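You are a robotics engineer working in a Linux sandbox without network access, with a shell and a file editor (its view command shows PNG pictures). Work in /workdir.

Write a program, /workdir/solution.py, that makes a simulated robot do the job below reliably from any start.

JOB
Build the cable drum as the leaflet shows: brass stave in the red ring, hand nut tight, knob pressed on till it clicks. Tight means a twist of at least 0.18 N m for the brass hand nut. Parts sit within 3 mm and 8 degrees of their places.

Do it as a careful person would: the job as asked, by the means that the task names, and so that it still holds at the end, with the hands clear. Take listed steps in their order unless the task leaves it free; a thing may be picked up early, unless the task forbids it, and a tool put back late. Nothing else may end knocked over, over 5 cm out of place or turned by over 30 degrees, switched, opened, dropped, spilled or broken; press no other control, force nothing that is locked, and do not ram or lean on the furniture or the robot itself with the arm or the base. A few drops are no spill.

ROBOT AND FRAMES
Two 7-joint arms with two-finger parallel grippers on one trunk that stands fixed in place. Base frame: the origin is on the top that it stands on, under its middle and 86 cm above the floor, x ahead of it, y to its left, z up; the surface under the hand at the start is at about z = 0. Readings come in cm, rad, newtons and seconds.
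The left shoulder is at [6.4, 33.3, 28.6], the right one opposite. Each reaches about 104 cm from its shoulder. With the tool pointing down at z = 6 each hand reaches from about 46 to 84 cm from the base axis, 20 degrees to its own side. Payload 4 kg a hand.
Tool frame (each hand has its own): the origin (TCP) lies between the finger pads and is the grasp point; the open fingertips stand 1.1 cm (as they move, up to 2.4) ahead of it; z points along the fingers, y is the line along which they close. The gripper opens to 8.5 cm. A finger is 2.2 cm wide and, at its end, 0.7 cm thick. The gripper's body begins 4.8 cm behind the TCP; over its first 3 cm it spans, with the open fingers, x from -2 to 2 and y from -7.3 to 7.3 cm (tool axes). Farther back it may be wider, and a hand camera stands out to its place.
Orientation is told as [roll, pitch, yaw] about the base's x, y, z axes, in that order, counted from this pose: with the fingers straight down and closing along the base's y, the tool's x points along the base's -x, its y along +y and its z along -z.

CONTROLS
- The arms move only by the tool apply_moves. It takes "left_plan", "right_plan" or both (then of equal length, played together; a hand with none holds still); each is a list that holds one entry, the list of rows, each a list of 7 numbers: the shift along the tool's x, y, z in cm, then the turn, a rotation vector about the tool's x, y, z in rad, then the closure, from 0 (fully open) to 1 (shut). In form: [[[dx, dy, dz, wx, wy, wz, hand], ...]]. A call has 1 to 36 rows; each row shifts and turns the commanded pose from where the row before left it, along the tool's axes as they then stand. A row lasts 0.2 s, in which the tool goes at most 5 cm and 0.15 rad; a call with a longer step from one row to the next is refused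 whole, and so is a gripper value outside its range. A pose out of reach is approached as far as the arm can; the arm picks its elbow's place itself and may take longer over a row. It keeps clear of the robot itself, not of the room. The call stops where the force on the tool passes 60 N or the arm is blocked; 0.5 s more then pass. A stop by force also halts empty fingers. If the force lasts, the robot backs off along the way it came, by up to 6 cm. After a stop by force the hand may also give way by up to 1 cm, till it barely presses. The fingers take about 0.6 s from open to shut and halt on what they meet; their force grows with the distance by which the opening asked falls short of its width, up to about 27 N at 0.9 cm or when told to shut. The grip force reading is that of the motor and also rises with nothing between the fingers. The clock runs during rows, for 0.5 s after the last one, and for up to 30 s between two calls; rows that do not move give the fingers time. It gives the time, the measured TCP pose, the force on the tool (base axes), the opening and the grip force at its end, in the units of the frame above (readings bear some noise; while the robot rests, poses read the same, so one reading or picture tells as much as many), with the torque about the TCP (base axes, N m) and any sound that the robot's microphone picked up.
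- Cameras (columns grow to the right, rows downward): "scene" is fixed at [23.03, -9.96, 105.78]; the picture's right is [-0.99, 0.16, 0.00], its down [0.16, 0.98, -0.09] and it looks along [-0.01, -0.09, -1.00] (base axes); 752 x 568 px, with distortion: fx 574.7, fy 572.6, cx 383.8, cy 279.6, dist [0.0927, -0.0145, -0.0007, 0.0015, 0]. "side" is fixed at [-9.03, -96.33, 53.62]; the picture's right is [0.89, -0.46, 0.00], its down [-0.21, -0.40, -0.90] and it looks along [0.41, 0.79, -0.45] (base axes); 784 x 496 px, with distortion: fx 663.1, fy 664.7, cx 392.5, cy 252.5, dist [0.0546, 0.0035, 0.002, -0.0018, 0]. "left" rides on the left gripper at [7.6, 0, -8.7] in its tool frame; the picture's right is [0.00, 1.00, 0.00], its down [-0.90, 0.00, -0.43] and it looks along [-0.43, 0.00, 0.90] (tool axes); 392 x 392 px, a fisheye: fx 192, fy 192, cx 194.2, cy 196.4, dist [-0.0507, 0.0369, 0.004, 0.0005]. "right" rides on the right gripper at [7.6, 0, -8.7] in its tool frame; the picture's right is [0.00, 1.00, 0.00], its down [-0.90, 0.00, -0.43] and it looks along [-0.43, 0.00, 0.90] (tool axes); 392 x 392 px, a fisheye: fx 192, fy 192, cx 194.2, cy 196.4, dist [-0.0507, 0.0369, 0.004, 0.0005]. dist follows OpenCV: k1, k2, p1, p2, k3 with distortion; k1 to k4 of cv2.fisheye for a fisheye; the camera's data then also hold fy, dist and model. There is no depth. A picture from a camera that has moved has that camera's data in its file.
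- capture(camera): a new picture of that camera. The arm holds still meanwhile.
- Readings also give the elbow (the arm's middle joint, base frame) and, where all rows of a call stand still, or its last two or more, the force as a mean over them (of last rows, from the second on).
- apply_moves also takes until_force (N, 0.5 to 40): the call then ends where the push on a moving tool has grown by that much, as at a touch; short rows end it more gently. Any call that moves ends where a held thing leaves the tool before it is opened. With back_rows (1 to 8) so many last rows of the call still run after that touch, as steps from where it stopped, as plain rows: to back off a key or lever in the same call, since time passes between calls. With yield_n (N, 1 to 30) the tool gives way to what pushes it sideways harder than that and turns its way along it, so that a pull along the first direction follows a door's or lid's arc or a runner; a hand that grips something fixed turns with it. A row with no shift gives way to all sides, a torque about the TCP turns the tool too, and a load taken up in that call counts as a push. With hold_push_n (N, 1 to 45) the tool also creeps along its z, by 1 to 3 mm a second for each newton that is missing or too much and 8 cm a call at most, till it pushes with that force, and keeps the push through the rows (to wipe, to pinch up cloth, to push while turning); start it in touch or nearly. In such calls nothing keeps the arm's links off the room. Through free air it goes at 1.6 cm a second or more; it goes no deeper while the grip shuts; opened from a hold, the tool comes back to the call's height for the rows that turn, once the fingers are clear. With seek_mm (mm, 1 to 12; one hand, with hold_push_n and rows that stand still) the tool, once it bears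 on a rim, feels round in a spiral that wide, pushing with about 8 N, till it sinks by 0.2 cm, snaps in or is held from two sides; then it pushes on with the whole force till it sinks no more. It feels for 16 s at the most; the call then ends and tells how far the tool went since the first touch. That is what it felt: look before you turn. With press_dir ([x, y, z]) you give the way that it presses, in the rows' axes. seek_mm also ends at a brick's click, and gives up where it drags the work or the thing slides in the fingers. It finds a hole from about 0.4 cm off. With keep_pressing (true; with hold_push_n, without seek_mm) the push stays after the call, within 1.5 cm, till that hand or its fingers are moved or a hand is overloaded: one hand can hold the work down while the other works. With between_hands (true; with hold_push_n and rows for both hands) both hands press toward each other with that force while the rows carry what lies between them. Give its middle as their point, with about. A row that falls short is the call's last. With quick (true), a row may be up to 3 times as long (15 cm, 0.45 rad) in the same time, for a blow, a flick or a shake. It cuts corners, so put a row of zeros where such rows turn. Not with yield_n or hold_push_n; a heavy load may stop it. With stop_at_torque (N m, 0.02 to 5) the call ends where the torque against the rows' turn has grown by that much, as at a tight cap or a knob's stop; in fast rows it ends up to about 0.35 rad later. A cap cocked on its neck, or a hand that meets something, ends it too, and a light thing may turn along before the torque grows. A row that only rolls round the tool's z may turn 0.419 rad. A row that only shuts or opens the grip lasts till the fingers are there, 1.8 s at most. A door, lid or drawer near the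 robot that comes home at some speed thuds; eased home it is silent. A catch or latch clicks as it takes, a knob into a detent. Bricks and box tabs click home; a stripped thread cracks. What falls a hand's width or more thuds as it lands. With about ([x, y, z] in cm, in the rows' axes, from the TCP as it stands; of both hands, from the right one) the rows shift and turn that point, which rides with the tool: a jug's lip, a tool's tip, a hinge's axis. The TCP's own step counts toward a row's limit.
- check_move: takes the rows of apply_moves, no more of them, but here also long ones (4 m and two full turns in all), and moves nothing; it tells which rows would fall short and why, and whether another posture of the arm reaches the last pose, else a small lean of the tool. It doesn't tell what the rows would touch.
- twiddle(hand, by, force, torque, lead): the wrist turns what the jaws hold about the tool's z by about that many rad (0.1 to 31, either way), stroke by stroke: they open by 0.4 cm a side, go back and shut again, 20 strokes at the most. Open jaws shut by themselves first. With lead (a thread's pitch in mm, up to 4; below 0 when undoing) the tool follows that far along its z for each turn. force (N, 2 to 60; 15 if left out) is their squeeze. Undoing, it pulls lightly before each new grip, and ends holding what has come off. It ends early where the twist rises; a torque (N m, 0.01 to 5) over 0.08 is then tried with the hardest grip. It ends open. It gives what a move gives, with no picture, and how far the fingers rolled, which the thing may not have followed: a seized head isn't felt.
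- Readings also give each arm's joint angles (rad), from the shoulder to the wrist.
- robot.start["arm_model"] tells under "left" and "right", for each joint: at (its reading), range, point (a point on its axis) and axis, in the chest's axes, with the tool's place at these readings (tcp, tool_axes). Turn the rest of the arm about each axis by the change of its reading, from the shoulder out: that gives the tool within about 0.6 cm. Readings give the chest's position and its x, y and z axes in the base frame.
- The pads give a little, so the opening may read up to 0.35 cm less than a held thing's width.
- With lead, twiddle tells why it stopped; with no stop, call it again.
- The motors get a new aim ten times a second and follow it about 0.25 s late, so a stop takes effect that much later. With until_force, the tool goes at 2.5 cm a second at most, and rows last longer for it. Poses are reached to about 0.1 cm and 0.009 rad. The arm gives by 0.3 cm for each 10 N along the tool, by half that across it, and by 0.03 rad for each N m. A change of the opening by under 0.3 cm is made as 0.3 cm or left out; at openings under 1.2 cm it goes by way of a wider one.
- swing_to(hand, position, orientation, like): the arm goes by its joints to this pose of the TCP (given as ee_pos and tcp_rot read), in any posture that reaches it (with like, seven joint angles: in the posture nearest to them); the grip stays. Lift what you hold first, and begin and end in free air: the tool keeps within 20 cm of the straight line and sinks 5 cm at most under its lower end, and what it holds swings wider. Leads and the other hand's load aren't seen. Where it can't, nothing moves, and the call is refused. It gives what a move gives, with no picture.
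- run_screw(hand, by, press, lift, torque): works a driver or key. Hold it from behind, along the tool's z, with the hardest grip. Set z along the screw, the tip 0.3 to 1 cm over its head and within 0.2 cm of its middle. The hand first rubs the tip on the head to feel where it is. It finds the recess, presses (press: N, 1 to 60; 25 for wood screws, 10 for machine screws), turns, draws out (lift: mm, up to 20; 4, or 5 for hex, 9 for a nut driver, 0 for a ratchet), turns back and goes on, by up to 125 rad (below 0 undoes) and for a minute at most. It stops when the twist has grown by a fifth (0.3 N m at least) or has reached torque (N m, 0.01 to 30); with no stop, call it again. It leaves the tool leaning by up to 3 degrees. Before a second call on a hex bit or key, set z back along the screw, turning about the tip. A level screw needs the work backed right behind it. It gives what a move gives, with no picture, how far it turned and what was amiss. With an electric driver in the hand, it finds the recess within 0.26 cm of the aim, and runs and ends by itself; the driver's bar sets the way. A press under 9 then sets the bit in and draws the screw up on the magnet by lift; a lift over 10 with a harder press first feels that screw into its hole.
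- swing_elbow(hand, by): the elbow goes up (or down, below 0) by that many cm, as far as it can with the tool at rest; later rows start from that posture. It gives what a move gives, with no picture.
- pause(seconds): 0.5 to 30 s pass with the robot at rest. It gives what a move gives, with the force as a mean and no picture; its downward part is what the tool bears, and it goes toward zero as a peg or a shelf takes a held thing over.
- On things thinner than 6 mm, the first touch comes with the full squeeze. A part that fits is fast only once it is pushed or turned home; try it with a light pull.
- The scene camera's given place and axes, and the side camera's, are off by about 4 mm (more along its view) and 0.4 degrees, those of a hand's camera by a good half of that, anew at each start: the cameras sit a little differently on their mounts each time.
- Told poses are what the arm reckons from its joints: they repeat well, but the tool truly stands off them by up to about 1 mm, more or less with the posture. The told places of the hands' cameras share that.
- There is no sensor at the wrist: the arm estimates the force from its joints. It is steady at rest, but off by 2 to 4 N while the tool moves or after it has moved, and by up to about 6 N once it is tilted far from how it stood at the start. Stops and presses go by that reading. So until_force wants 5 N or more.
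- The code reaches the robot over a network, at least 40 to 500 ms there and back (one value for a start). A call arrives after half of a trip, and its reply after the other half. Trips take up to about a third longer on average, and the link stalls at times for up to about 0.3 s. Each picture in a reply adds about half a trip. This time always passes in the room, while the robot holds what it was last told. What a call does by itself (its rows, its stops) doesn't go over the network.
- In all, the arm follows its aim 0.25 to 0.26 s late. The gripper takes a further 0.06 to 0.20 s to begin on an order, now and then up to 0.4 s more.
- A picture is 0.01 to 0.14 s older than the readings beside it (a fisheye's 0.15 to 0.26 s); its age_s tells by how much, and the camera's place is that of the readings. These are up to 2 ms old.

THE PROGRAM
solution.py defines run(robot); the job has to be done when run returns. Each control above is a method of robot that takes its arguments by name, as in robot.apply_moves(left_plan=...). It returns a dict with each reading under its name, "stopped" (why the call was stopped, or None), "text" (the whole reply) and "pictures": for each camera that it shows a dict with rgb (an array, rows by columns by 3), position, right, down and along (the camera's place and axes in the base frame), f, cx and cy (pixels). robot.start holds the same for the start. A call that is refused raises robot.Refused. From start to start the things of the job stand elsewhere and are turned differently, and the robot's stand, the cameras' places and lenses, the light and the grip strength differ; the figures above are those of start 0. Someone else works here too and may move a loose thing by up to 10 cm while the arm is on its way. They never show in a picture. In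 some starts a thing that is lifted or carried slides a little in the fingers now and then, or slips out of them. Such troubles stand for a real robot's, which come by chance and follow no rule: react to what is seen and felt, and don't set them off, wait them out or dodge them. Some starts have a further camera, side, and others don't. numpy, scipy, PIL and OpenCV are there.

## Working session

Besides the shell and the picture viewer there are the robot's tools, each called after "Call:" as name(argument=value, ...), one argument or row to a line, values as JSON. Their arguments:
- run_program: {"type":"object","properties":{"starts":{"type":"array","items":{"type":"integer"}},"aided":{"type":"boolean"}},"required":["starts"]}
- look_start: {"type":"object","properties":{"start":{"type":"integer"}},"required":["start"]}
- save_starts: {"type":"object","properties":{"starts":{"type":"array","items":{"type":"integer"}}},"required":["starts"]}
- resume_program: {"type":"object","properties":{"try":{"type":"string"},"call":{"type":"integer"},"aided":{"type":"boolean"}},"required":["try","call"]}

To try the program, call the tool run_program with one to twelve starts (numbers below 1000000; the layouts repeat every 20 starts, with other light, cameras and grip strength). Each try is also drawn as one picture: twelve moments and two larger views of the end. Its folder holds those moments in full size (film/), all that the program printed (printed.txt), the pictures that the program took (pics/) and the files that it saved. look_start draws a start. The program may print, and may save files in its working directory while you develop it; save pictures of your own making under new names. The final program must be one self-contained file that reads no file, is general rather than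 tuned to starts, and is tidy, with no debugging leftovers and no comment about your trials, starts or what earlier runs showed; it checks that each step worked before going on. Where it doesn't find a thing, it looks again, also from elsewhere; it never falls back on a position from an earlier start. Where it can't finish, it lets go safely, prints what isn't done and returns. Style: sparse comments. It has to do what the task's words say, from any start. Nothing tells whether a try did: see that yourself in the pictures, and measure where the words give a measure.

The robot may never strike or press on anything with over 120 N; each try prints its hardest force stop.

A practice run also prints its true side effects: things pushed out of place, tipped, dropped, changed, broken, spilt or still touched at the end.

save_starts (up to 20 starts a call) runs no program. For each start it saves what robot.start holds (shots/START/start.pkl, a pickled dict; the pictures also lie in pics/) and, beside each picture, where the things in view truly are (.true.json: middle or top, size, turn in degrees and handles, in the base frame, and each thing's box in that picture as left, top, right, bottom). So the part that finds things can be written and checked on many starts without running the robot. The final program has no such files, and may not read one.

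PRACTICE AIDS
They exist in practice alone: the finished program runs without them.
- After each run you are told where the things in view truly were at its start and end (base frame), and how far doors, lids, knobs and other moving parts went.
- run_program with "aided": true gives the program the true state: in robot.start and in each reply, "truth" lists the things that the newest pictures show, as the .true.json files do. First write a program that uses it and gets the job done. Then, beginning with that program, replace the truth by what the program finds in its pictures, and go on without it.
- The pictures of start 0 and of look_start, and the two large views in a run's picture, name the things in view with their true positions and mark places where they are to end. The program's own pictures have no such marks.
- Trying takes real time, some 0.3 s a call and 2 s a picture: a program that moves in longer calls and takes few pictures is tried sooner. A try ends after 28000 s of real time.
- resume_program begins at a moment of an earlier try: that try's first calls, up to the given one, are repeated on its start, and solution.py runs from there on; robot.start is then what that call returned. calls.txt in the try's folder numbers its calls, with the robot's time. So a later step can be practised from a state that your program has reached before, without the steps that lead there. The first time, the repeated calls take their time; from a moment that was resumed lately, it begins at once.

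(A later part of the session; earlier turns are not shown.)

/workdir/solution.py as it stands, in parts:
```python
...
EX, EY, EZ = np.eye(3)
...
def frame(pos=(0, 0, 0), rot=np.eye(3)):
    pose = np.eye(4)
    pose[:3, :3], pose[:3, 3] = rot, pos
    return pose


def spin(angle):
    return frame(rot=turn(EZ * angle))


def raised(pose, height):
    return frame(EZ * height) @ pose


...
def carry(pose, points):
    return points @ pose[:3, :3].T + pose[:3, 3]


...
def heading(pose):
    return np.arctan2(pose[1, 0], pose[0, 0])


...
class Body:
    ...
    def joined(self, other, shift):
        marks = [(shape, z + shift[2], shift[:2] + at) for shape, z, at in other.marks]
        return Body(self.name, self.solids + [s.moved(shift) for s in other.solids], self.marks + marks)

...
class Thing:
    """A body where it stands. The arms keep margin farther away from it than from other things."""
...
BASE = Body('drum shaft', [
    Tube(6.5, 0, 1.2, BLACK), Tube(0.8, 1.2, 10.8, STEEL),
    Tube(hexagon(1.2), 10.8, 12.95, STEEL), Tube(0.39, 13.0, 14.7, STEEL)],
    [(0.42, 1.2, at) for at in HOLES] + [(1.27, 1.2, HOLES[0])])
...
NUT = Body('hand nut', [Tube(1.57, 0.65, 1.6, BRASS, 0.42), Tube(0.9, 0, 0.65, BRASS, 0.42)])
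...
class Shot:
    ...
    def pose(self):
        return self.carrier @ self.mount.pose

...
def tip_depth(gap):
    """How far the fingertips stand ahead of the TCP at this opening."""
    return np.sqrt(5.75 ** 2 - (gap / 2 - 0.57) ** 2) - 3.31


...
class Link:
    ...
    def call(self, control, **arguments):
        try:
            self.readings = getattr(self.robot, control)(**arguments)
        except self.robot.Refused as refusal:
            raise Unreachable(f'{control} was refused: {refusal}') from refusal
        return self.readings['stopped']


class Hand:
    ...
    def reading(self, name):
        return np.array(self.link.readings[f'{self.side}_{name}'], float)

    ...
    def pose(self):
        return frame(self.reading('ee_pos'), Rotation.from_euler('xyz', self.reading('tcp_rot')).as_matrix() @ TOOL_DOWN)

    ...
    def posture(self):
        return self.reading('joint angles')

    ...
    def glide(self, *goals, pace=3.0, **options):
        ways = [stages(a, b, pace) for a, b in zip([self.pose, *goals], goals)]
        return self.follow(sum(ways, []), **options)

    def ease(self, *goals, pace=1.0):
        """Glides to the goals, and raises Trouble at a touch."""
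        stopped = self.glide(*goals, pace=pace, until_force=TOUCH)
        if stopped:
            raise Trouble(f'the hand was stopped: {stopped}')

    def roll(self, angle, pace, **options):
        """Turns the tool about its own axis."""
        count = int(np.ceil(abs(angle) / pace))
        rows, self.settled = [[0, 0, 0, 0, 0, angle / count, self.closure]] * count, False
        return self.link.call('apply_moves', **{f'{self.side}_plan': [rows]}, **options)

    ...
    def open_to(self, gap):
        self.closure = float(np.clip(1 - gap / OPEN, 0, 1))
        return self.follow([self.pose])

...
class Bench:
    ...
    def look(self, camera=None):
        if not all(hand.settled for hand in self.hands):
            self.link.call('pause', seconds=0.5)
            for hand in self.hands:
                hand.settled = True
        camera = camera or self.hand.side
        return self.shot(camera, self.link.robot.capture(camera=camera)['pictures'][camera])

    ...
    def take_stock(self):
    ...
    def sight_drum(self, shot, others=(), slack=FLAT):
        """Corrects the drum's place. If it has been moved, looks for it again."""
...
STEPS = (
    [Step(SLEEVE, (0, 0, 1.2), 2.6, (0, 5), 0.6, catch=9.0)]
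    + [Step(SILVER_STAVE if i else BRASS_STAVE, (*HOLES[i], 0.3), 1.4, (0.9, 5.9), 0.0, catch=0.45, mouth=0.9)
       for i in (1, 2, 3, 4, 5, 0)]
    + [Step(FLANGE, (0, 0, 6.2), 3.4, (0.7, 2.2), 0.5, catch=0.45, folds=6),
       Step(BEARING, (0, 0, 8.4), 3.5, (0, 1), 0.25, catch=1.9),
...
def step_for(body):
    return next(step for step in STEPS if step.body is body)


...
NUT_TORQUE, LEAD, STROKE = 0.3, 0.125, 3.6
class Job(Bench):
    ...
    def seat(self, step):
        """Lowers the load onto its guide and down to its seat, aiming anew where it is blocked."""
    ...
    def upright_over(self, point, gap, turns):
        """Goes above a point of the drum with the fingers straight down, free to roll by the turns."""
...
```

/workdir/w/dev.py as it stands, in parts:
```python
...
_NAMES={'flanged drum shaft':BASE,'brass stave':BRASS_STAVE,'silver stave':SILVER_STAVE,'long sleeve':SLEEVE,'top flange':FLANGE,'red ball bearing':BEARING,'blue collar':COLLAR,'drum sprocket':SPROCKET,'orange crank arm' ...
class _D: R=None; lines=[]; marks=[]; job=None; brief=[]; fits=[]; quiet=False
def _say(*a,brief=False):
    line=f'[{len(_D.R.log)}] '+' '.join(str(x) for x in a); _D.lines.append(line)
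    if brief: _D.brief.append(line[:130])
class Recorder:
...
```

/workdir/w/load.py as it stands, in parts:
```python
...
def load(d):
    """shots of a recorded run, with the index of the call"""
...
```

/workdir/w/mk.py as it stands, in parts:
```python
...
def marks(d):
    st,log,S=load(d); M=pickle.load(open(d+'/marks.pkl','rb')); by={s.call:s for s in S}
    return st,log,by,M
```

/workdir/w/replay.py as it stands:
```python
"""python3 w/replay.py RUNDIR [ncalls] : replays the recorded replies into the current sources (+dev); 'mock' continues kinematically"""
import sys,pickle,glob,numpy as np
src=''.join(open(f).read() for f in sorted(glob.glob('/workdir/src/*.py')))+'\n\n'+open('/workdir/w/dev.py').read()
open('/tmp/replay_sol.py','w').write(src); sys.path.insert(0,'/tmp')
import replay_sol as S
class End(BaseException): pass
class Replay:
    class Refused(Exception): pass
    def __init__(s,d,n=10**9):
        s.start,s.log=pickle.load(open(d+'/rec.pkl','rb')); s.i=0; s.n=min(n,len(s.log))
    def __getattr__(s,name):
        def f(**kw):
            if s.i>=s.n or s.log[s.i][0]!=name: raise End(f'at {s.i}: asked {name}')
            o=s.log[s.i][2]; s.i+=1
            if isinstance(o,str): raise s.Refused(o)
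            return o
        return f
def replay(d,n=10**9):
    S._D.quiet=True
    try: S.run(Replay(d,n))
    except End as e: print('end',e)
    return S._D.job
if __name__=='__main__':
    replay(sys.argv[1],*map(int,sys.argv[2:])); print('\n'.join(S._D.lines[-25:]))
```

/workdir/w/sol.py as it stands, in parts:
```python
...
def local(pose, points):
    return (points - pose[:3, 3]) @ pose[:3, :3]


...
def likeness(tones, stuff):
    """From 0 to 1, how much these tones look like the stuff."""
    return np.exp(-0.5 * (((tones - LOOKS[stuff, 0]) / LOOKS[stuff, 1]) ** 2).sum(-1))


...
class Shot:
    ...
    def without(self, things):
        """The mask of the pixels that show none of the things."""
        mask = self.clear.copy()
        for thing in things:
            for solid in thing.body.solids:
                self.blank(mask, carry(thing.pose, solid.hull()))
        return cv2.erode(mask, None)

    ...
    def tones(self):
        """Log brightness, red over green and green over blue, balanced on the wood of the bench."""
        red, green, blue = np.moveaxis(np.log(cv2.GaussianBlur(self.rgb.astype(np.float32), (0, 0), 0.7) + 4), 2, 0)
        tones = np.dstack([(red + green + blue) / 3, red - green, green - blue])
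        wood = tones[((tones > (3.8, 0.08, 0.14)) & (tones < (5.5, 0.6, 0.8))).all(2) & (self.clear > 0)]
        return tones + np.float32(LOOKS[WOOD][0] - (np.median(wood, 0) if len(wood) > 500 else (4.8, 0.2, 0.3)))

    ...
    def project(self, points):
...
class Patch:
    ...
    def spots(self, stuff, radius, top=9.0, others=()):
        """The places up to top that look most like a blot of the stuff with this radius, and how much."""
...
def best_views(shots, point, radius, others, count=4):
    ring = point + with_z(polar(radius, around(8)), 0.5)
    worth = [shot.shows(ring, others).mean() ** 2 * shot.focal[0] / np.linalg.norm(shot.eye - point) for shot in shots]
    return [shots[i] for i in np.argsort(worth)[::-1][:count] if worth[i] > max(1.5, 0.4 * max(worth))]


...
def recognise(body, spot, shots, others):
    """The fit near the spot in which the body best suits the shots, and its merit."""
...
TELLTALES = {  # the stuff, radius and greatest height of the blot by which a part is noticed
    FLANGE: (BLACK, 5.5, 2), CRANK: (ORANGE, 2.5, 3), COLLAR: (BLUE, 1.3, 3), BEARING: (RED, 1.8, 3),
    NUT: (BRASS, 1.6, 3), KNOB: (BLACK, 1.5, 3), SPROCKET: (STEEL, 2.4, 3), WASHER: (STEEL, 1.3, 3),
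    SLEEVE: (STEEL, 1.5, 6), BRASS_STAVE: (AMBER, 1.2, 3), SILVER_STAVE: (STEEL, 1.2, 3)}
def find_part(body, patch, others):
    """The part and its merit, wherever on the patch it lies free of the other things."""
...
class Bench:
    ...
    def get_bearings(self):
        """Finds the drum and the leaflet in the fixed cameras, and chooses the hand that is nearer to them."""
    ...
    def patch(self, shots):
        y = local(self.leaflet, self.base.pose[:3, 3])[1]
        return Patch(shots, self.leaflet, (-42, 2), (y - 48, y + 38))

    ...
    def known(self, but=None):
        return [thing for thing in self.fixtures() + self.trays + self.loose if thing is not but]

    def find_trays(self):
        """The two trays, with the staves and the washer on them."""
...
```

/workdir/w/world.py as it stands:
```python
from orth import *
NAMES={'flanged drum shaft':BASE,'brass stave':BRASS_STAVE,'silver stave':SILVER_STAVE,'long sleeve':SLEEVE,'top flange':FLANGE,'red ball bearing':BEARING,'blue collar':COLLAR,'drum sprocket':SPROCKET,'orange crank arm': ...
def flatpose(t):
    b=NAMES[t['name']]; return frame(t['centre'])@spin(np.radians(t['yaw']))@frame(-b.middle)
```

```bash
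cd /workdir && cat w/build.py; cat > w/resume.py <<'E'
class _Replay:
    class Refused(Exception): pass
    def __init__(s,d):
        s.start,s.log=_pickle.load(open(d+'/rec.pkl','rb')); s.i=0
    def __getattr__(s,name):
        def f(**kw):
            while s.log[s.i][0]!=name and (name=='capture' or s.log[s.i][0] not in('apply_moves','swing_to')): s.i+=1
            o=s.log[s.i][2]; s.i+=1
            return o
        return f
def _resumed(robot,d,call,done):
    """The job as it stood at that call of run d, with the first `done` steps seated."""
    R=_D.R=Recorder(_Replay(d)); job=Job(R); job.take_stock(); log=R._r.log
    M=[m for m in _pickle.load(open(d+'/marks.pkl','rb')) if m[1]<call]
    job.hand.mount.pose=M[-1][2]
    job.base=Thing(BASE,[m for m in M if m[0]=='drum'][-1][3][0][1])
    for step in STEPS[:done]:
        job.base=Thing(job.base.body.joined(step.body,step.seat[:3,3]),job.base.pose)
        job.loose.remove(next(p for p in job.loose if p.body is step.body))
    R=_D.R=job.link.robot=Recorder(robot); job.link.readings=[o for n,k,o in log[:call] if n!='capture'][-1]
    _D.lines.clear(); _D.marks.clear()
    return job
def _finish():
    _pickle.dump((_D.R.start,_D.R.log),open('rec.pkl','wb')); _pickle.dump(_D.marks,open('marks.pkl','wb'))
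    open('dev.txt','w').write('\n'.join(_D.lines)+'\n')
def _tr(name): return next(t for t in _D.R.truth if t['name']==name)
E
cat > w/x1.py <<'E'
def run(robot):
    job=_resumed(robot,'/workdir/runs/010_start8',403,14); hand=job.hand; step=step_for(NUT)
    def log(tag,r=None):
        n,b=_tr('brass hand nut'),_tr('flanged drum shaft'); R=job.link.readings
        _say(tag,(r or '')[:50],R['time'],'q',hand.posture[[0,2,6]],'z %.2f'%hand.pose[2,3],'hd %.1f'%np.degrees(heading(hand.pose)),'F',hand.reading('wrist_force'),'Tz',hand.reading('torque')[2],'gap',hand.gap,'nut',n['yaw'],n['centre'][2],'base',b['yaw'],b['centre'][:2],'crank',_tr('orange crank arm')['yaw'],_tr('orange crank arm')['tilt'])
    try:
        hand.open_to(4.4); S=2.4
        job.upright_over(carry(job.base.pose@step.seat,EZ*1.3),step.width,np.linspace(0,S,7))
        job.sight_drum(job.look()); start=hand.pose[:3,:3]; height=.75
        def level(): return frame(carry(job.base.pose@step.seat,EZ*(height+.4+tip_depth(step.width))),start)
        for i in range(3):
            hand.ease(level()); hand.open_to(0); log('closed')
            log('fwd',hand.glide(hand.pose) if 0 else hand.roll(S,.25,stop_at_torque=.3) if i==1 else hand.roll(S,.25,hold_push_n=6,stop_at_torque=.3)); hand.open_to(4.4)
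            log('back',hand.roll(-S,.25)); height-=S*LEAD/2/np.pi
        hand.ease(level()@spin(S/2))
        for i in range(4):
            r=job.link.call('twiddle',hand=hand.side,by=31,lead=1.25,torque=.08); log('twiddle',r)
            t=job.link.readings['text']; _say(t[t.find('chest axes'):][60:600])
            if r or 'twist' in t.lower() and 'rose' in t.lower(): break
            if _tr('brass hand nut')['centre'][2]<14.25 and i>1: break
        height=0; hand.closure=.48; hand.glide(level()); hand.open_to(0); log('closed')
        for i in range(26):
            rows=[[0,0,0,0,0,.06,1]]+[[0,0,0,0,0,0,1]]*2
            log('step',job.link.call('apply_moves',**{hand.side+'_plan':[rows]},hold_push_n=12,keep_pressing=True))
        log('pause',job.link.call('pause',seconds=1)); log('pause',job.link.call('pause',seconds=1))
        hand.open_to(4.4); log('open'); hand.glide(raised(hand.pose,4))
    except Exception: print(_tb.format_exc()[-900:])
    finally: _finish()
E
cat w/dev.py w/resume.py w/x1.py > /tmp/x.py && python3 w/build.py /tmp/x.py && tail -3 solution.py
```

```text
import glob,sys
src=''.join(open(f).read() for f in sorted(glob.glob('/workdir/src/*.py')))
open('/workdir/w/sol.py','w').write(src)
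if len(sys.argv)>1:
    extra=''.join(open(f).read() for f in sys.argv[1:] if f!='final')
    open('/workdir/solution.py','w').write(src+('\n\n'+extra if extra else ''))
        hand.open_to(4.4); log('open'); hand.glide(raised(hand.pose,4))
    except Exception: print(_tb.format_exc()[-900:])
    finally: _finish()
```

```bash
cd /workdir && export OMP_NUM_THREADS=1 && mkdir -p /tmp/t && cd /tmp/t && time python3 - <<'E'
import sys,pickle; sys.path.insert(0,'/workdir')
import solution as S
st,log=pickle.load(open('/workdir/runs/010_start8/rec.pkl','rb'))
class R:
    start=log[402][2]; Refused=KeyError
job=S._resumed(R,'/workdir/runs/010_start8',403,14); print(job.base.pose,[p.body.name for p in job.loose],job.hand.pose[:3,3]); print(log[402][0]); print(log[409][2]['text'][-700:])
E
```

```text
[[ 0.24 -0.97 -0.   31.36]
 [ 0.97  0.24 -0.   29.81]
 [ 0.   -0.    1.   -0.02]
 [ 0.    0.    0.    1.  ]] ['knob'] [31.35 29.74 20.66]
capture
 1.117]
left_wrist_force: [-0.5, -0.2, 9.7]
left_torque: [0.17, 0.28, 0.25]
left_finger_gap: 3.15
left_grasp_force: 55.3
left_joint angles: [-0.145, 0.101, -0.286, 2.281, 0.047, 0.763, 1.848]
left_elbow: [10.02, 34.08, 70.51]
right_ee_pos: [-11.8, -24.2, 28.41]
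right_tcp_rot: [-0.096, -0.032, 1.831]
right_wrist_force: [0.7, 0.6, 0.3]
right_torque: [-0.03, 0.21, 0.06]
right_finger_gap: 8.53
right_grasp_force: 0.0
right_joint angles: [2.176, -0.208, -0.489, 2.094, -0.01, 1.281, 2.321]
right_elbow: [11.59, -40.09, 69.7]
left joints allow a turn about the tool's z of: [1.222, -5.061]
chest position: [-0.0, -0.01, 28.6]
chest axes: [[1.0, 0.0, 0.0001], [0.0, 1.0, 0.0001], [-0.0001, -0.0001, 1.0]]
real	0m19.040s
user	0m18.870s
sys	0m0.372s
```

Call:
resume_program(
  try="010_start8",
  call=403,
  aided=true,
)

```text
start 8: the program ran to its end; ended at 991 s after 55 calls; force stops 0; side effects: none; picture: runs/011_start8/film.png
truly, at the start (base frame, cm): flanged drum shaft middle [31.3, 29.9, 7.4], turned 76.0 degrees; brass stave middle [54.1, 39.6, 4.5], turned -130.0 degrees; silver stave middle [50.4, 35.2, 4.5], turned -130.0 degrees; silver stave middle [53.3, 47.9, 4.5], turned -130.0 degrees; silver stave middle [49.6, 43.5, 4.5], turned -130.0 degrees; silver stave middle [45.8, 39.0, 4.5], turned -130.0 degrees; silver stave middle [57.9, 44.0, 4.5], turned -130.0 degrees; long sleeve middle [23.7, 20.7, 3.5], turned -31.0 degrees; top flange middle [57.6, 27.3, 2.1], turned 147.0 degrees; red ball bearing middle [23.5, -2.3, 1.5], turned -98.0 degrees; blue collar middle [13.3, 12.2, 1.7], turned 104.0 degrees; drum sprocket middle [26.3, 13.9, 1.7], turned -126.0 degrees; orange crank arm middle [33.0, 1.8, 3.3], turned -135.0 degrees; thick washer middle [19.2, 6.3, 2.0], turned -135.0 degrees; brass hand nut middle [16.2, 2.7, 1.0], turned 20.0 degrees; black crank knob middle [30.2, 6.7, 2.8], turned -81.0 degrees
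truly, at the end (base frame, cm): flanged drum shaft middle [31.4, 29.8, 7.4], turned 75.0 degrees; brass stave middle [35.5, 28.7, 3.7], turned -119.0 degrees; silver stave middle [30.4, 33.9, 3.7], turned -138.0 degrees; silver stave middle [32.5, 25.8, 3.7], turned -135.0 degrees; silver stave middle [28.4, 26.8, 3.7], turned -105.0 degrees; silver stave middle [27.4, 30.9, 3.7], turned -121.0 degrees; silver stave middle [34.4, 32.7, 3.7], turned 120.0 degrees; long sleeve middle [31.4, 29.8, 3.7], turned -16.0 degrees; top flange middle [31.4, 29.8, 7.3], turned 134.0 degrees; red ball bearing middle [31.4, 29.8, 8.9], turned -102.0 degrees; blue collar middle [31.4, 29.8, 10.1], turned 166.0 degrees; drum sprocket middle [31.4, 29.8, 11.5], turned -106.0 degrees; orange crank arm middle [32.2, 32.6, 13.5], turned 74.0 degrees; thick washer middle [31.4, 29.8, 13.2], turned -123.0 degrees; brass hand nut middle [31.4, 29.8, 14.2], turned 91.0 degrees; black crank knob middle [30.2, 6.7, 2.8], turned -81.0 degrees
```

```bash
cd /workdir && cat runs/011_start8/printed.txt | head -20; sed -E 's/  +/ /g; s/\[ /[/g; s/ \]/]/g; s/(^|[^0-9])0\./\1./g' runs/011_start8/dev.txt | grep -v " roll " | cut -c1-330
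```

```text
[4] drum d [-.06 .03] -.6 sup .49 | err [. -.06 -.07] tilt .0/0 dyaw -.3
[6] closed 756.9 q [.18 .07 -1.16] z 16.94 hd 60.0 F [.1 .6 1.8] Tz .25 gap 3.15 nut 111.0 14.9 base 76.0 [31.3, 29.9] crank 76.0 6
[7] fwd 761.2 q [-.02 -.14 1.21] z 16.88 hd -77.4 F [. 4.3 4.3] Tz .22 gap 3.15 nut -26.0 14.9 base 76.0 [31.3, 29.9] crank 76.0 6
[9] back 765.6 q [1.28 1.34 -.81] z 16.74 hd 60.4 F [-.9 -.3 1.4] Tz .1 gap 4.45 nut -26.0 14.9 base 76.0 [31.3, 29.9] crank 76.0 7
[11] closed 768.2 q [1.29 1.34 -.82] z 16.79 hd 59.4 F [.1 .3 1.] Tz -.02 gap 3.2 nut -26.0 14.9 base 76.0 [31.3, 29.9] crank 76.0 7
[12] fwd 771.9 q [-.08 -.22 1.2] z 16.77 hd -77.9 F [.5 . .6] Tz .11 gap 3.2 nut -163.0 14.9 base 76.0 [31.3, 29.9] crank 76.0 7
[14] back 775.8 q [1.3 1.36 -.81] z 16.83 hd 59.7 F [.1 -.2 .9] Tz .11 gap 4.35 nut -163.0 14.9 base 76.0 [31.3, 29.9] crank 76.0 7
[16] closed 777.9 q [1.29 1.36 -.8] z 16.72 hd 59.9 F [.1 -.4 1.] Tz .18 gap 3.12 nut -164.0 14.9 base 76.0 [31.3, 29.9] crank 76.0 7
[17] fwd 782.1 q [.82 .77 1.38] z 16.70 hd -78.0 F [-2.7 -.6 7.6] Tz .22 gap 3.12 nut 58.0 14.8 base 76.0 [31.3, 29.9] crank 76.0 7
[19] back 786.6 q [1.38 1.63 -.46] z 16.58 hd 59.9 F [.3 .1 .4] Tz .11 gap 4.4 nut 58.0 14.8 base 76.0 [31.3, 29.9] crank 76.0 7
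[21] twiddle 856.8 q [.06 -.08 2.46] z 16.34 hd -149.4 F [.4 -.5 1.] Tz .19 gap 4.67 nut -75.0 14.5 base 77.0 [31.5, 29.8] crank 77.0 7
[21] 0]]
fingers rolled: 15.01
strokes: 6
[22] twiddle 918.7 q [-.17 -.3 2.79] z 16.04 hd -169.4 F [-.6 -.4 .2] Tz .18 gap 4.67 nut -95.0 14.3 base 77.0 [31.5, 29.8] crank 77.0 2
[22] 0]]
fingers rolled: 12.915
strokes: 5
[23] stopped the twist at the wrist rose to the torque asked for
[23] twiddle the twist at the wrist rose to the torque asked fo 946.4 q [-.03 -.16 1.29] z 15.93 hd -82.3 F [-.6 -.2 .9] Tz .28 gap 4.67 nut 112.0 14.2 base 77.0 [31.5, 29.8] crank 77.0 0
[23] 0]]
fingers rolled: 2.094
strokes: 3
stopped: the twist at the wrist rose to the torque asked for
[25] closed 952.2 q [.21 .1 -1.15] z 16.16 hd 60.0 F [3.3 -2.8 1.1] Tz .18 gap 3.15 nut 112.0 14.2 base 77.0 [31.5, 29.8] crank 77.0 0
[26] step 953.5 q [.2 .09 -1.09] z 16.16 hd 57.0 F [.8 -3.1 13.3] Tz .37 gap 3.15 nut 109.0 14.2 base 77.0 [31.5, 29.8] crank 77.0 0
[27] step 954.8 q [.2 .09 -1.04] z 16.16 hd 53.7 F [-.3 -3.1 13.6] Tz .49 gap 3.15 nut 106.0 14.2 base 77.0 [31.5, 29.8] crank 77.0 0
[28] step 956.0 q [.2 .08 -.99] z 16.15 hd 50.4 F [-.1 -1.5 13.7] Tz .57 gap 3.15 nut 103.0 14.2 base 77.0 [31.5, 29.8] crank 77.0 0
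[29] step 957.2 q [.19 .07 -.93] z 16.15 hd 47.1 F [.5 -1.7 11.3] Tz .64 gap 3.15 nut 100.0 14.2 base 77.0 [31.5, 29.8] crank 77.0 0
[30] step 958.5 q [.18 .07 -.87] z 16.11 hd 43.5 F [1.2 -.7 13.5] Tz .6 gap 3.2 nut 100.0 14.2 base 77.0 [31.5, 29.8] crank 77.0 0
[31] step 959.8 q [.17 .06 -.79] z 16.07 hd 39.9 F [2.1 -2. 12.2] Tz .54 gap 3.2 nut 99.0 14.2 base 77.0 [31.5, 29.8] crank 77.0 0
[32] step 961.1 q [.16 .05 -.73] z 16.02 hd 36.1 F [1. -1.7 12.9] Tz .36 gap 3.2 nut 99.0 14.2 base 77.0 [31.5, 29.8] crank 77.0 0
[33] step 962.4 q [.16 .04 -.68] z 15.99 hd 32.6 F [1.3 -1.1 13.2] Tz .24 gap 3.15 nut 99.0 14.2 base 77.0 [31.5, 29.8] crank 77.0 0
[34] step 963.6 q [.15 .04 -.61] z 15.92 hd 28.6 F [1.9 -1.1 10.3] Tz .15 gap 3.12 nut 99.0 14.2 base 77.0 [31.5, 29.8] crank 77.0 0
[35] step 964.9 q [.15 .03 -.56] z 15.88 hd 25.8 F [.5 -2.3 13.8] Tz .33 gap 3.08 nut 99.0 14.2 base 77.0 [31.5, 29.8] crank 77.0 0
[36] step 966.2 q [.14 .02 -.51] z 15.87 hd 22.9 F [2. -2.7 12.3] Tz .56 gap 3.08 nut 99.0 14.2 base 77.0 [31.5, 29.8] crank 76.0 0
[37] step 967.5 q [.14 .02 -.46] z 15.85 hd 19.9 F [1.4 -1.1 13.1] Tz .67 gap 3.12 nut 97.0 14.2 base 77.0 [31.5, 29.8] crank 76.0 0
[38] step 968.7 q [.13 .01 -.4] z 15.83 hd 16.2 F [.5 -2.2 10.2] Tz .73 gap 3.12 nut 95.0 14.2 base 76.0 [31.5, 29.8] crank 76.0 0
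[39] step 970.0 q [.12 . -.34] z 15.81 hd 12.7 F [-1.4 -1. 14.] Tz .62 gap 3.12 nut 93.0 14.2 base 75.0 [31.4, 29.8] crank 75.0 0
[40] step 971.3 q [.12 -. -.28] z 15.76 hd 9.1 F [. -.4 11.1] Tz .75 gap 3.15 nut 93.0 14.2 base 75.0 [31.4, 29.8] crank 75.0 0
[41] step 972.6 q [.11 -.01 -.22] z 15.72 hd 5.9 F [.6 -.1 10.9] Tz .61 gap 3.15 nut 93.0 14.2 base 75.0 [31.4, 29.8] crank 75.0 0
[42] step 973.8 q [.1 -.02 -.16] z 15.68 hd 2.1 F [.8 .6 10.3] Tz .57 gap 3.2 nut 93.0 14.2 base 75.0 [31.4, 29.8] crank 75.0 0
[43] step 975.1 q [.09 -.03 -.1] z 15.63 hd -1.4 F [1.4 -.4 11.4] Tz .45 gap 3.15 nut 93.0 14.2 base 75.0 [31.4, 29.8] crank 75.0 0
[44] step 976.4 q [.09 -.04 -.04] z 15.58 hd -5.2 F [.7 -.8 12.3] Tz .36 gap 3.15 nut 93.0 14.2 base 75.0 [31.4, 29.8] crank 75.0 0
[45] step 977.6 q [.08 -.04 .02] z 15.54 hd -9.0 F [.7 .7 12.] Tz .22 gap 3.12 nut 93.0 14.2 base 75.0 [31.4, 29.8] crank 75.0 0
[46] step 978.9 q [.07 -.05 .07] z 15.51 hd -11.9 F [.9 -.4 11.7] Tz .55 gap 3.08 nut 93.0 14.2 base 75.0 [31.4, 29.8] crank 75.0 0
[47] step 980.2 q [.07 -.06 .12] z 15.48 hd -14.7 F [1. -.8 11.8] Tz .9 gap 3.08 nut 93.0 14.2 base 75.0 [31.4, 29.8] crank 75.0 0
[48] step 981.4 q [.07 -.07 .17] z 15.45 hd -18.0 F [.6 -1.4 10.4] Tz .99 gap 3.12 nut 92.0 14.2 base 75.0 [31.4, 29.8] crank 74.0 0
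[49] step 982.7 q [.05 -.07 .24] z 15.41 hd -21.9 F [-.7 -1.8 11.3] Tz .72 gap 3.15 nut 91.0 14.2 base 75.0 [31.4, 29.8] crank 74.0 0
[50] step 983.9 q [.04 -.08 .3] z 15.36 hd -25.3 F [.9 -.5 11.4] Tz .68 gap 3.15 nut 91.0 14.2 base 75.0 [31.4, 29.8] crank 74.0 0
[51] step 985.2 q [.04 -.09 .36] z 15.33 hd -29.0 F [1. -1.2 11.9] Tz .64 gap 3.15 nut 91.0 14.2 base 75.0 [31.4, 29.8] crank 74.0 0
[52] pause 986.9 q [.04 -.09 .36] z 15.33 hd -29.1 F [1.7 -1.1 12.6] Tz .51 gap 3.15 nut 91.0 14.2 base 75.0 [31.4, 29.8] crank 74.0 0
[53] pause 988.5 q [.04 -.09 .36] z 15.33 hd -29.1 F [1.7 -1.1 12.5] Tz .46 gap 3.15 nut 91.0 14.2 base 75.0 [31.4, 29.8] crank 74.0 0
[54] open 989.6 q [.04 -.09 .36] z 15.14 hd -29.5 F [.1 -.5 7.7] Tz .3 gap 4.47 nut 91.0 14.2 base 75.0 [31.4, 29.8] crank 74.0 0
```

```bash
cd /workdir
cat w/t5.py; head -c 900 runs/010_start0/dev.txt; export OMP_NUM_THREADS=1; cat > w/a3.py <<'E'
from replay import *
import cv2
S._D.quiet=True
R=S._D.R=S.Recorder(Replay('runs/010_start0')); job=S.Job(R); job.get_bearings(); patch=job.find_trays()
T=[t for t in R.start['truth'] if t['name']=='long sleeve']; print(T, S.local(job.leaflet,np.array(T[0]['centre'])),S.local(job.leaflet,job.base.middle))
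for body in (S.FLANGE, S.CRANK, S.COLLAR, S.BEARING, S.NUT, S.SPROCKET, S.KNOB):
    f,w=S.find_part(body,patch,job.known()); job.loose.append(f); print(body.name,f.middle,round(w,2))
others=job.known(); masked=[t for t in others if t.body not in (S.SMALL_TRAY,S.STAVE_TRAY)]
sp,sc=patch.spots(*S.TELLTALES[S.SLEEVE],masked)
for p,c in zip(sp[:10],sc):
    sh=S.best_views(patch.shots,p,1.5,others)
    f,w=S.recognise(S.SLEEVE,p,sh,others) if sh else (None,0); print(p,S.local(job.leaflet,p),round(c,3),len(sh),round(w,2),f and f.middle)
p=np.array(T[0]['centre']); sh=S.best_views(patch.shots,p,1.5,others); f,w=S.recognise(S.SLEEVE,p,sh,others); print('true',w,f.middle,len(sh))
cv2.imwrite('pics/v.png',np.vstack([np.hstack([cv2.circle(s.rgb.copy(),tuple(int(v) for v in s.project(p)),22,(0,255,0),1) for s in job.shots[i:i+3]]) for i in (0,3,6)])[...,::-1])
E
python3 w/a3.py
```

```text
from world import *
import time,os
from multiprocessing import Pool
R=pickle.load(open('w/found.pkl','rb'))
def job(s):
    S=csurvey(s); T=truth(s); t0=time.time(); L=R[s]['leaflet']; base=Thing(BASE,CAL[s][1]); y=local(L,base.pose[:3,3])[1]
    P=Patch(S,L,(-40,2),(y-43,y+33)); t1=time.time()
    known=[base,Thing(SHEET,L@SHEET_LEAN)]+TRUNK+[rod(A.points[0]*(1,1,0),A.points[0]*(1,1,0)+22*EZ,5.0) for A in arms(start(s)).values()]; res={'leaflet':L}
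    r=find_tray(FULL_RACK,P.spots(AMBER,1.2,3,known)[0][:3],S,known)
    known+=[Thing(STAVE_TRAY,r.pose)]+[Thing(b,r.pose@frame(a)) for b,a in RACK]
    r2=find_tray(FULL_POST,P.spots(STEEL,1.3,3,known)[0][:8],S,known); t=tr(s,'washer')[0]
    line=f"{s}"
    known+=[Thing(SMALL_TRAY,r2.pose),Thing(WASHER,raised(r2.pose,1.8))]; res['trays']=(r.pose,r2.pose); res['washer']=raised(r2.pose,1.8)
    todo=[FLANGE,CRANK,COLLAR,BEARING,NUT,SPROCKET,KNOB,SLEEVE]
    for body in todo:
        f,m=find_part(body,P,known); t=[t for t in T if NAMES[t['name']] is body][0]
        if m<PLAUSIBLE and todo.count(body)<2: todo.append(body); line+=f' ({body.name[:3]}{m*100:.0f})'; continue
        if f is None: line+=f' {body.name[:3]} NONE'; continue
        d=np.linalg.norm(f.middle-t['centre']); tl=np.degrees(tilt(f.pose)); dt=tl-t['tilt']
        if body in TWO_ENDED: dt=min(tl,180-tl)-min(t['tilt'],180-t['tilt'])
        dy=wrap(np.degrees(heading(f.pose))-t['yaw'],360 if body is CRANK else 60) if body in(CRANK,SPROCKET,FLANGE) else 0
        bad=d>.2 or abs(dt)>4 or abs(dy)>3
        line+=f" {body.name[:3]}{m*100:.0f}"+(f"[d{d:.1f} t{tl:.0f}/{t['tilt']} y{dy:.0f}]" if bad else '')
        known.append(f); res[body.name]=f.pose
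    print(line,f'{time.time()-t1:.0f}s',flush=True); return s,res
if __name__=='__main__':
    ss=eval(sys.argv[1]) if len(sys.argv)>1 else range(20)
    with Pool(2) as p: R.update(p.map(job,ss,1))
    pickle.dump(R,open('w/found.pkl','wb'))
[56] MOVED flanged drum shaft [32.2, -15.1, 7.4] -> [37.6, -16.3, 7.4] 0 tcp [ 16.62 -30.04  25.49]
[108] FOUND sleeve [44.34 23.39  1.29] from [ 35.44 -64.87   3.15] | err [21.74 54.09 -2.21] tilt 90.0/0
[108] stock done; hand right mount [-0.13  0.05  0.4 ] t 255.8
[108] MAKE ROOM sleeve
[108] TAKE sleeve [44.34 23.39  1.29] tilt 90 cost 2.0 lean 180 w 5.0/6.8 right t 255.8
[112]  part d [0.22 0.07 0.  ] merit 0.27 sup 0.58 | err [21.96 54.15 -2.21] tilt 90.0/0
[115]  part d [ 0.2   0.11 -0.  ] merit 0.22 sup 0.48 | err [22.16 54.26 -2.21] tilt 90.0/0
[119]  held gap 5.0
[122] stopped stopped in row 22 (right hand): the force on the tool changed by as much as was asked; the commanded pose now lies on the row's line, as far along as the tool g
[130] FOUND sleeve [ 22.58 -30.74   3.5 ] from [ 41.99 -22.12   2.47] | err [-0.02 -0.04 -0.  ] tilt 0.0/0
[130] TAKE sleeve [ 22.58 -30.74   3.5[{'name': 'long sleeve', 'centre': [22.6, -30.7, 3.5], 'size': [2.6, 2.6, 5.0], 'yaw': -90.0, 'tilt': 0, 'foot_top_z': [1.0, 6.0]}] [-26.94   7.35   3.5 ] [-17.29  22.99   7.35]
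top flange [38.11  4.52  2.07] 0.67
crank arm [ 37.08 -49.96   1.45] 0.54
collar [ 22.49 -36.1    1.68] 0.56
bearing [ 26.13 -47.44   0.5 ] 0.4
hand nut [ 35.63 -40.5    1.8 ] 0.45
sprocket [ 29.11 -33.48   1.65] 0.37
knob [ 40.19 -29.05   2.79] 0.46
[ 29.14 -63.06   3.  ] [-20.4  -25.01   3.  ] 0.297 4 0.19 [ 29.37 -64.59   1.29]
[ 30.34 -60.06   6.  ] [-19.2  -22.01   6.  ] 0.269 4 0.01 [ 30.06 -58.98   3.48]
[31.84 22.74  5.  ] [-17.7   60.79   5.  ] 0.249 1 0.13 [32.24 22.22  2.93]
[51.34 13.74  6.  ] [ 1.8  51.79  6.  ] 0.187 2 0.12 [52.52 14.88  2.22]
[ 34.24 -63.06   3.  ] [-15.3  -25.01   3.  ] 0.167 3 0.26 [ 35.44 -64.87   3.15]
[ 22.54 -30.96   5.  ] [-27.     7.09   5.  ] 0.129 4 0.61 [ 22.63 -30.69   3.5 ]
[43.84 22.74  1.  ] [-5.7  60.79  1.  ] 0.128 1 0.21 [43.67 21.96  2.29]
[16.84 -3.36  1.  ] [-32.7   34.69   1.  ] 0.119 3 0.06 [15.11 -2.18  1.68]
[41.44 19.74  6.  ] [-8.1  57.79  6.  ] 0.112 1 0.25 [42.9  21.93  1.98]
[42.34 18.24  6.  ] [-7.2  56.29  6.  ] 0.109 1 0.0 [42.55 19.25  4.56]
true 0.6141561499805388 [ 22.63 -30.69   3.5 ] 4
```

```bash
cd /workdir && export OMP_NUM_THREADS=1; cat > w/a4.py <<'E'
from replay import *
from multiprocessing import Pool
import cv2
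S._D.quiet=True
def surround(f,shots,others):
    tot=cnt=1e-6
    for sh in shots:
        hull=S.carry(f.pose,f.body.hull); uv=sh.project(hull); m=np.zeros(sh.clear.shape,np.uint8)
        cv2.fillConvexPoly(m,cv2.convexHull(np.rint(uv).astype(np.int32)),1)
        r=max(2,int(round(.9*sh.focal[0]/np.linalg.norm(f.middle-sh.eye))))
        ring=(cv2.dilate(m,None,iterations=r)>0)&(cv2.dilate(m,None,iterations=max(1,r//3))==0)&(sh.without([t for t in others if t.body not in (S.SMALL_TRAY,S.STAVE_TRAY)])>0)
        t=sh.tones[ring]; tot+=(S.likeness(t,S.WOOD)>.15).sum(); cnt+=len(t)
    return tot/cnt
def one(d):
    R=S._D.R=S.Recorder(Replay(d)); job=S.Job(R); job.get_bearings(); patch=job.find_trays(); out=[]
    truth={t['name']:t for n,k,o in [(0,0,R.start)]+R.log if not isinstance(o,str) for t in o.get('truth') or []}
    for body in (S.FLANGE, S.CRANK, S.COLLAR, S.BEARING, S.NUT, S.SPROCKET, S.KNOB,S.SLEEVE):
        t=[t for n,t in truth.items() if S._NAMES.get(n) is body][0]
        others=job.known(); masked=[x for x in others if x.body not in (S.SMALL_TRAY,S.STAVE_TRAY)]
        sp,sc=patch.spots(*S.TELLTALES[body],masked); C=[]
        for k,(p,c) in enumerate(zip(sp[:10],sc)):
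            sh=S.best_views(patch.shots,p,S.TELLTALES[body][1],others)
            if not sh or c/max(sc[0],.02)<.2: continue
            f,w=S.recognise(body,p,sh,others); e=np.linalg.norm(f.middle-t['centre'])
            C.append((f,w,e)); out.append((d,body.name,k,c,c/max(sc[0],.02),w,e,surround(f,sh,others),len(sh),S.local(job.leaflet,f.middle)-S.local(job.leaflet,job.base.middle)*(0,1,0)))
        good=[c for c in C if c[2]<1]
        if good: job.loose.append(max(good,key=lambda c:c[1])[0])
    return out
if __name__=='__main__':
    with Pool(2) as p: O=sum(p.map(one,sorted(glob.glob('runs/010_start*')),1),[])
    pickle.dump(O,open('/tmp/cands.pkl','wb'))
E
time python3 w/a4.py; cat > w/a5.py <<'E'
import pickle,numpy as np
O=pickle.load(open('/tmp/cands.pkl','rb'))
for name in dict.fromkeys(o[1] for o in O):
    T=[];
    for d in dict.fromkeys(o[0] for o in O):
        t=[o for o in O if o[0]==d and o[1]==name and o[6]<1]
        T.append(max(t,key=lambda o:o[5]) if t else None)
    F=sorted([o for o in O if o[1]==name and o[6]>2.5],key=lambda o:-o[5])[:6]
    f=lambda o:f"{o[5]*100:.0f}/s{o[4]*10:.0f}/w{o[7]*10:.0f}"
    print(name,'TRUE',' '.join(f(o) for o in sorted([t for t in T if t],key=lambda o:o[5])),'missing',T.count(None)); print('   FALSE',' '.join(f(o)+f'@{o[9][0]:.0f},{o[9][1]:.0f}' for o in F))
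P=np.array([o[9] for o in O if o[6]<1]); print(P.min(0),P.max(0))
E
python3 w/a5.py
```

```text
top flange TRUE 51/s10/w10 53/s10/w10 58/s10/w10 60/s10/w10 60/s10/w10 62/s10/w10 63/s10/w10 64/s10/w10 64/s10/w10 65/s10/w10 66/s10/w10 67/s10/w10 missing 0
   FALSE 11/s3/w10@-18,-51 11/s3/w9@-19,-51 11/s2/w9@-17,-51 10/s4/w9@-17,-51 10/s3/w8@-15,-52 9/s2/w9@-16,-51
crank arm TRUE 40/s10/w10 48/s10/w10 48/s10/w10 49/s10/w9 51/s10/w10 51/s10/w10 53/s10/w10 54/s10/w10 54/s10/w10 54/s10/w10 55/s10/w10 57/s10/w9 missing 0
   FALSE 
collar TRUE 43/s10/w10 44/s10/w10 45/s10/w10 48/s10/w10 52/s10/w10 53/s10/w10 54/s10/w10 56/s10/w10 57/s10/w10 59/s10/w8 59/s10/w10 60/s10/w10 missing 0
   FALSE 11/s4/w6@2,8 6/s5/w4@5,6 2/s2/w5@2,4 2/s9/w1@3,4
bearing TRUE 34/s10/w10 39/s10/w10 39/s10/w10 40/s10/w10 45/s10/w10 45/s10/w10 46/s10/w10 47/s10/w10 47/s10/w10 50/s10/w10 52/s10/w10 56/s10/w10 missing 0
   FALSE 36/s6/w5@-18,-46 34/s5/w4@-20,-46 28/s3/w6@-26,-11 26/s3/w5@-17,-47 24/s2/w10@-34,-38 23/s3/w6@-32,-8
hand nut TRUE 33/s10/w9 33/s10/w10 37/s10/w10 38/s10/w10 39/s10/w10 41/s10/w10 42/s10/w10 43/s10/w10 45/s10/w10 45/s10/w10 46/s10/w10 46/s10/w10 missing 0
   FALSE 15/s3/w9@-23,-40 9/s2/w10@-8,17 9/s2/w10@-1,23 9/s2/w10@-5,-16 8/s2/w10@-9,-14 8/s2/w10@-7,26
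sprocket TRUE 33/s7/w10 36/s9/w10 40/s8/w10 40/s10/w10 40/s9/w10 41/s9/w10 41/s9/w10 41/s10/w10 41/s10/w10 42/s10/w10 44/s9/w10 45/s10/w10 missing 0
   FALSE 31/s10/w7@-21,-45 30/s2/w6@4,28 30/s10/w6@-19,-47 28/s10/w6@-19,-47 24/s3/w6@-15,-48 18/s10/w5@-18,-46
knob TRUE 36/s10/w7 37/s10/w10 39/s10/w10 42/s10/w10 43/s10/w10 44/s10/w10 45/s10/w10 46/s10/w10 46/s10/w10 46/s10/w10 48/s10/w10 48/s10/w10 missing 0
   FALSE 28/s6/w5@-16,-49 24/s3/w5@-14,-49 23/s6/w6@-13,-49 22/s4/w6@-14,-50 22/s2/w7@-23,-42 19/s4/w6@-14,-48
sleeve TRUE 28/s10/w10 42/s10/w10 44/s10/w10 48/s10/w10 51/s10/w9 51/s10/w10 58/s6/w10 59/s5/w10 61/s6/w10 61/s4/w10 62/s6/w10 62/s8/w10 missing 0
   FALSE 32/s7/w8@-7,39 29/s6/w5@-15,-50 28/s8/w6@-16,-48 28/s4/w8@-5,38 28/s8/w9@-15,-47 28/s5/w8@-15,-48
[-35.20794299 -38.06980567   0.49764705] [-2.30235661 27.24714946  3.49988515]
real	3m17.614s
user	5m59.795s
sys	0m1.387s
```

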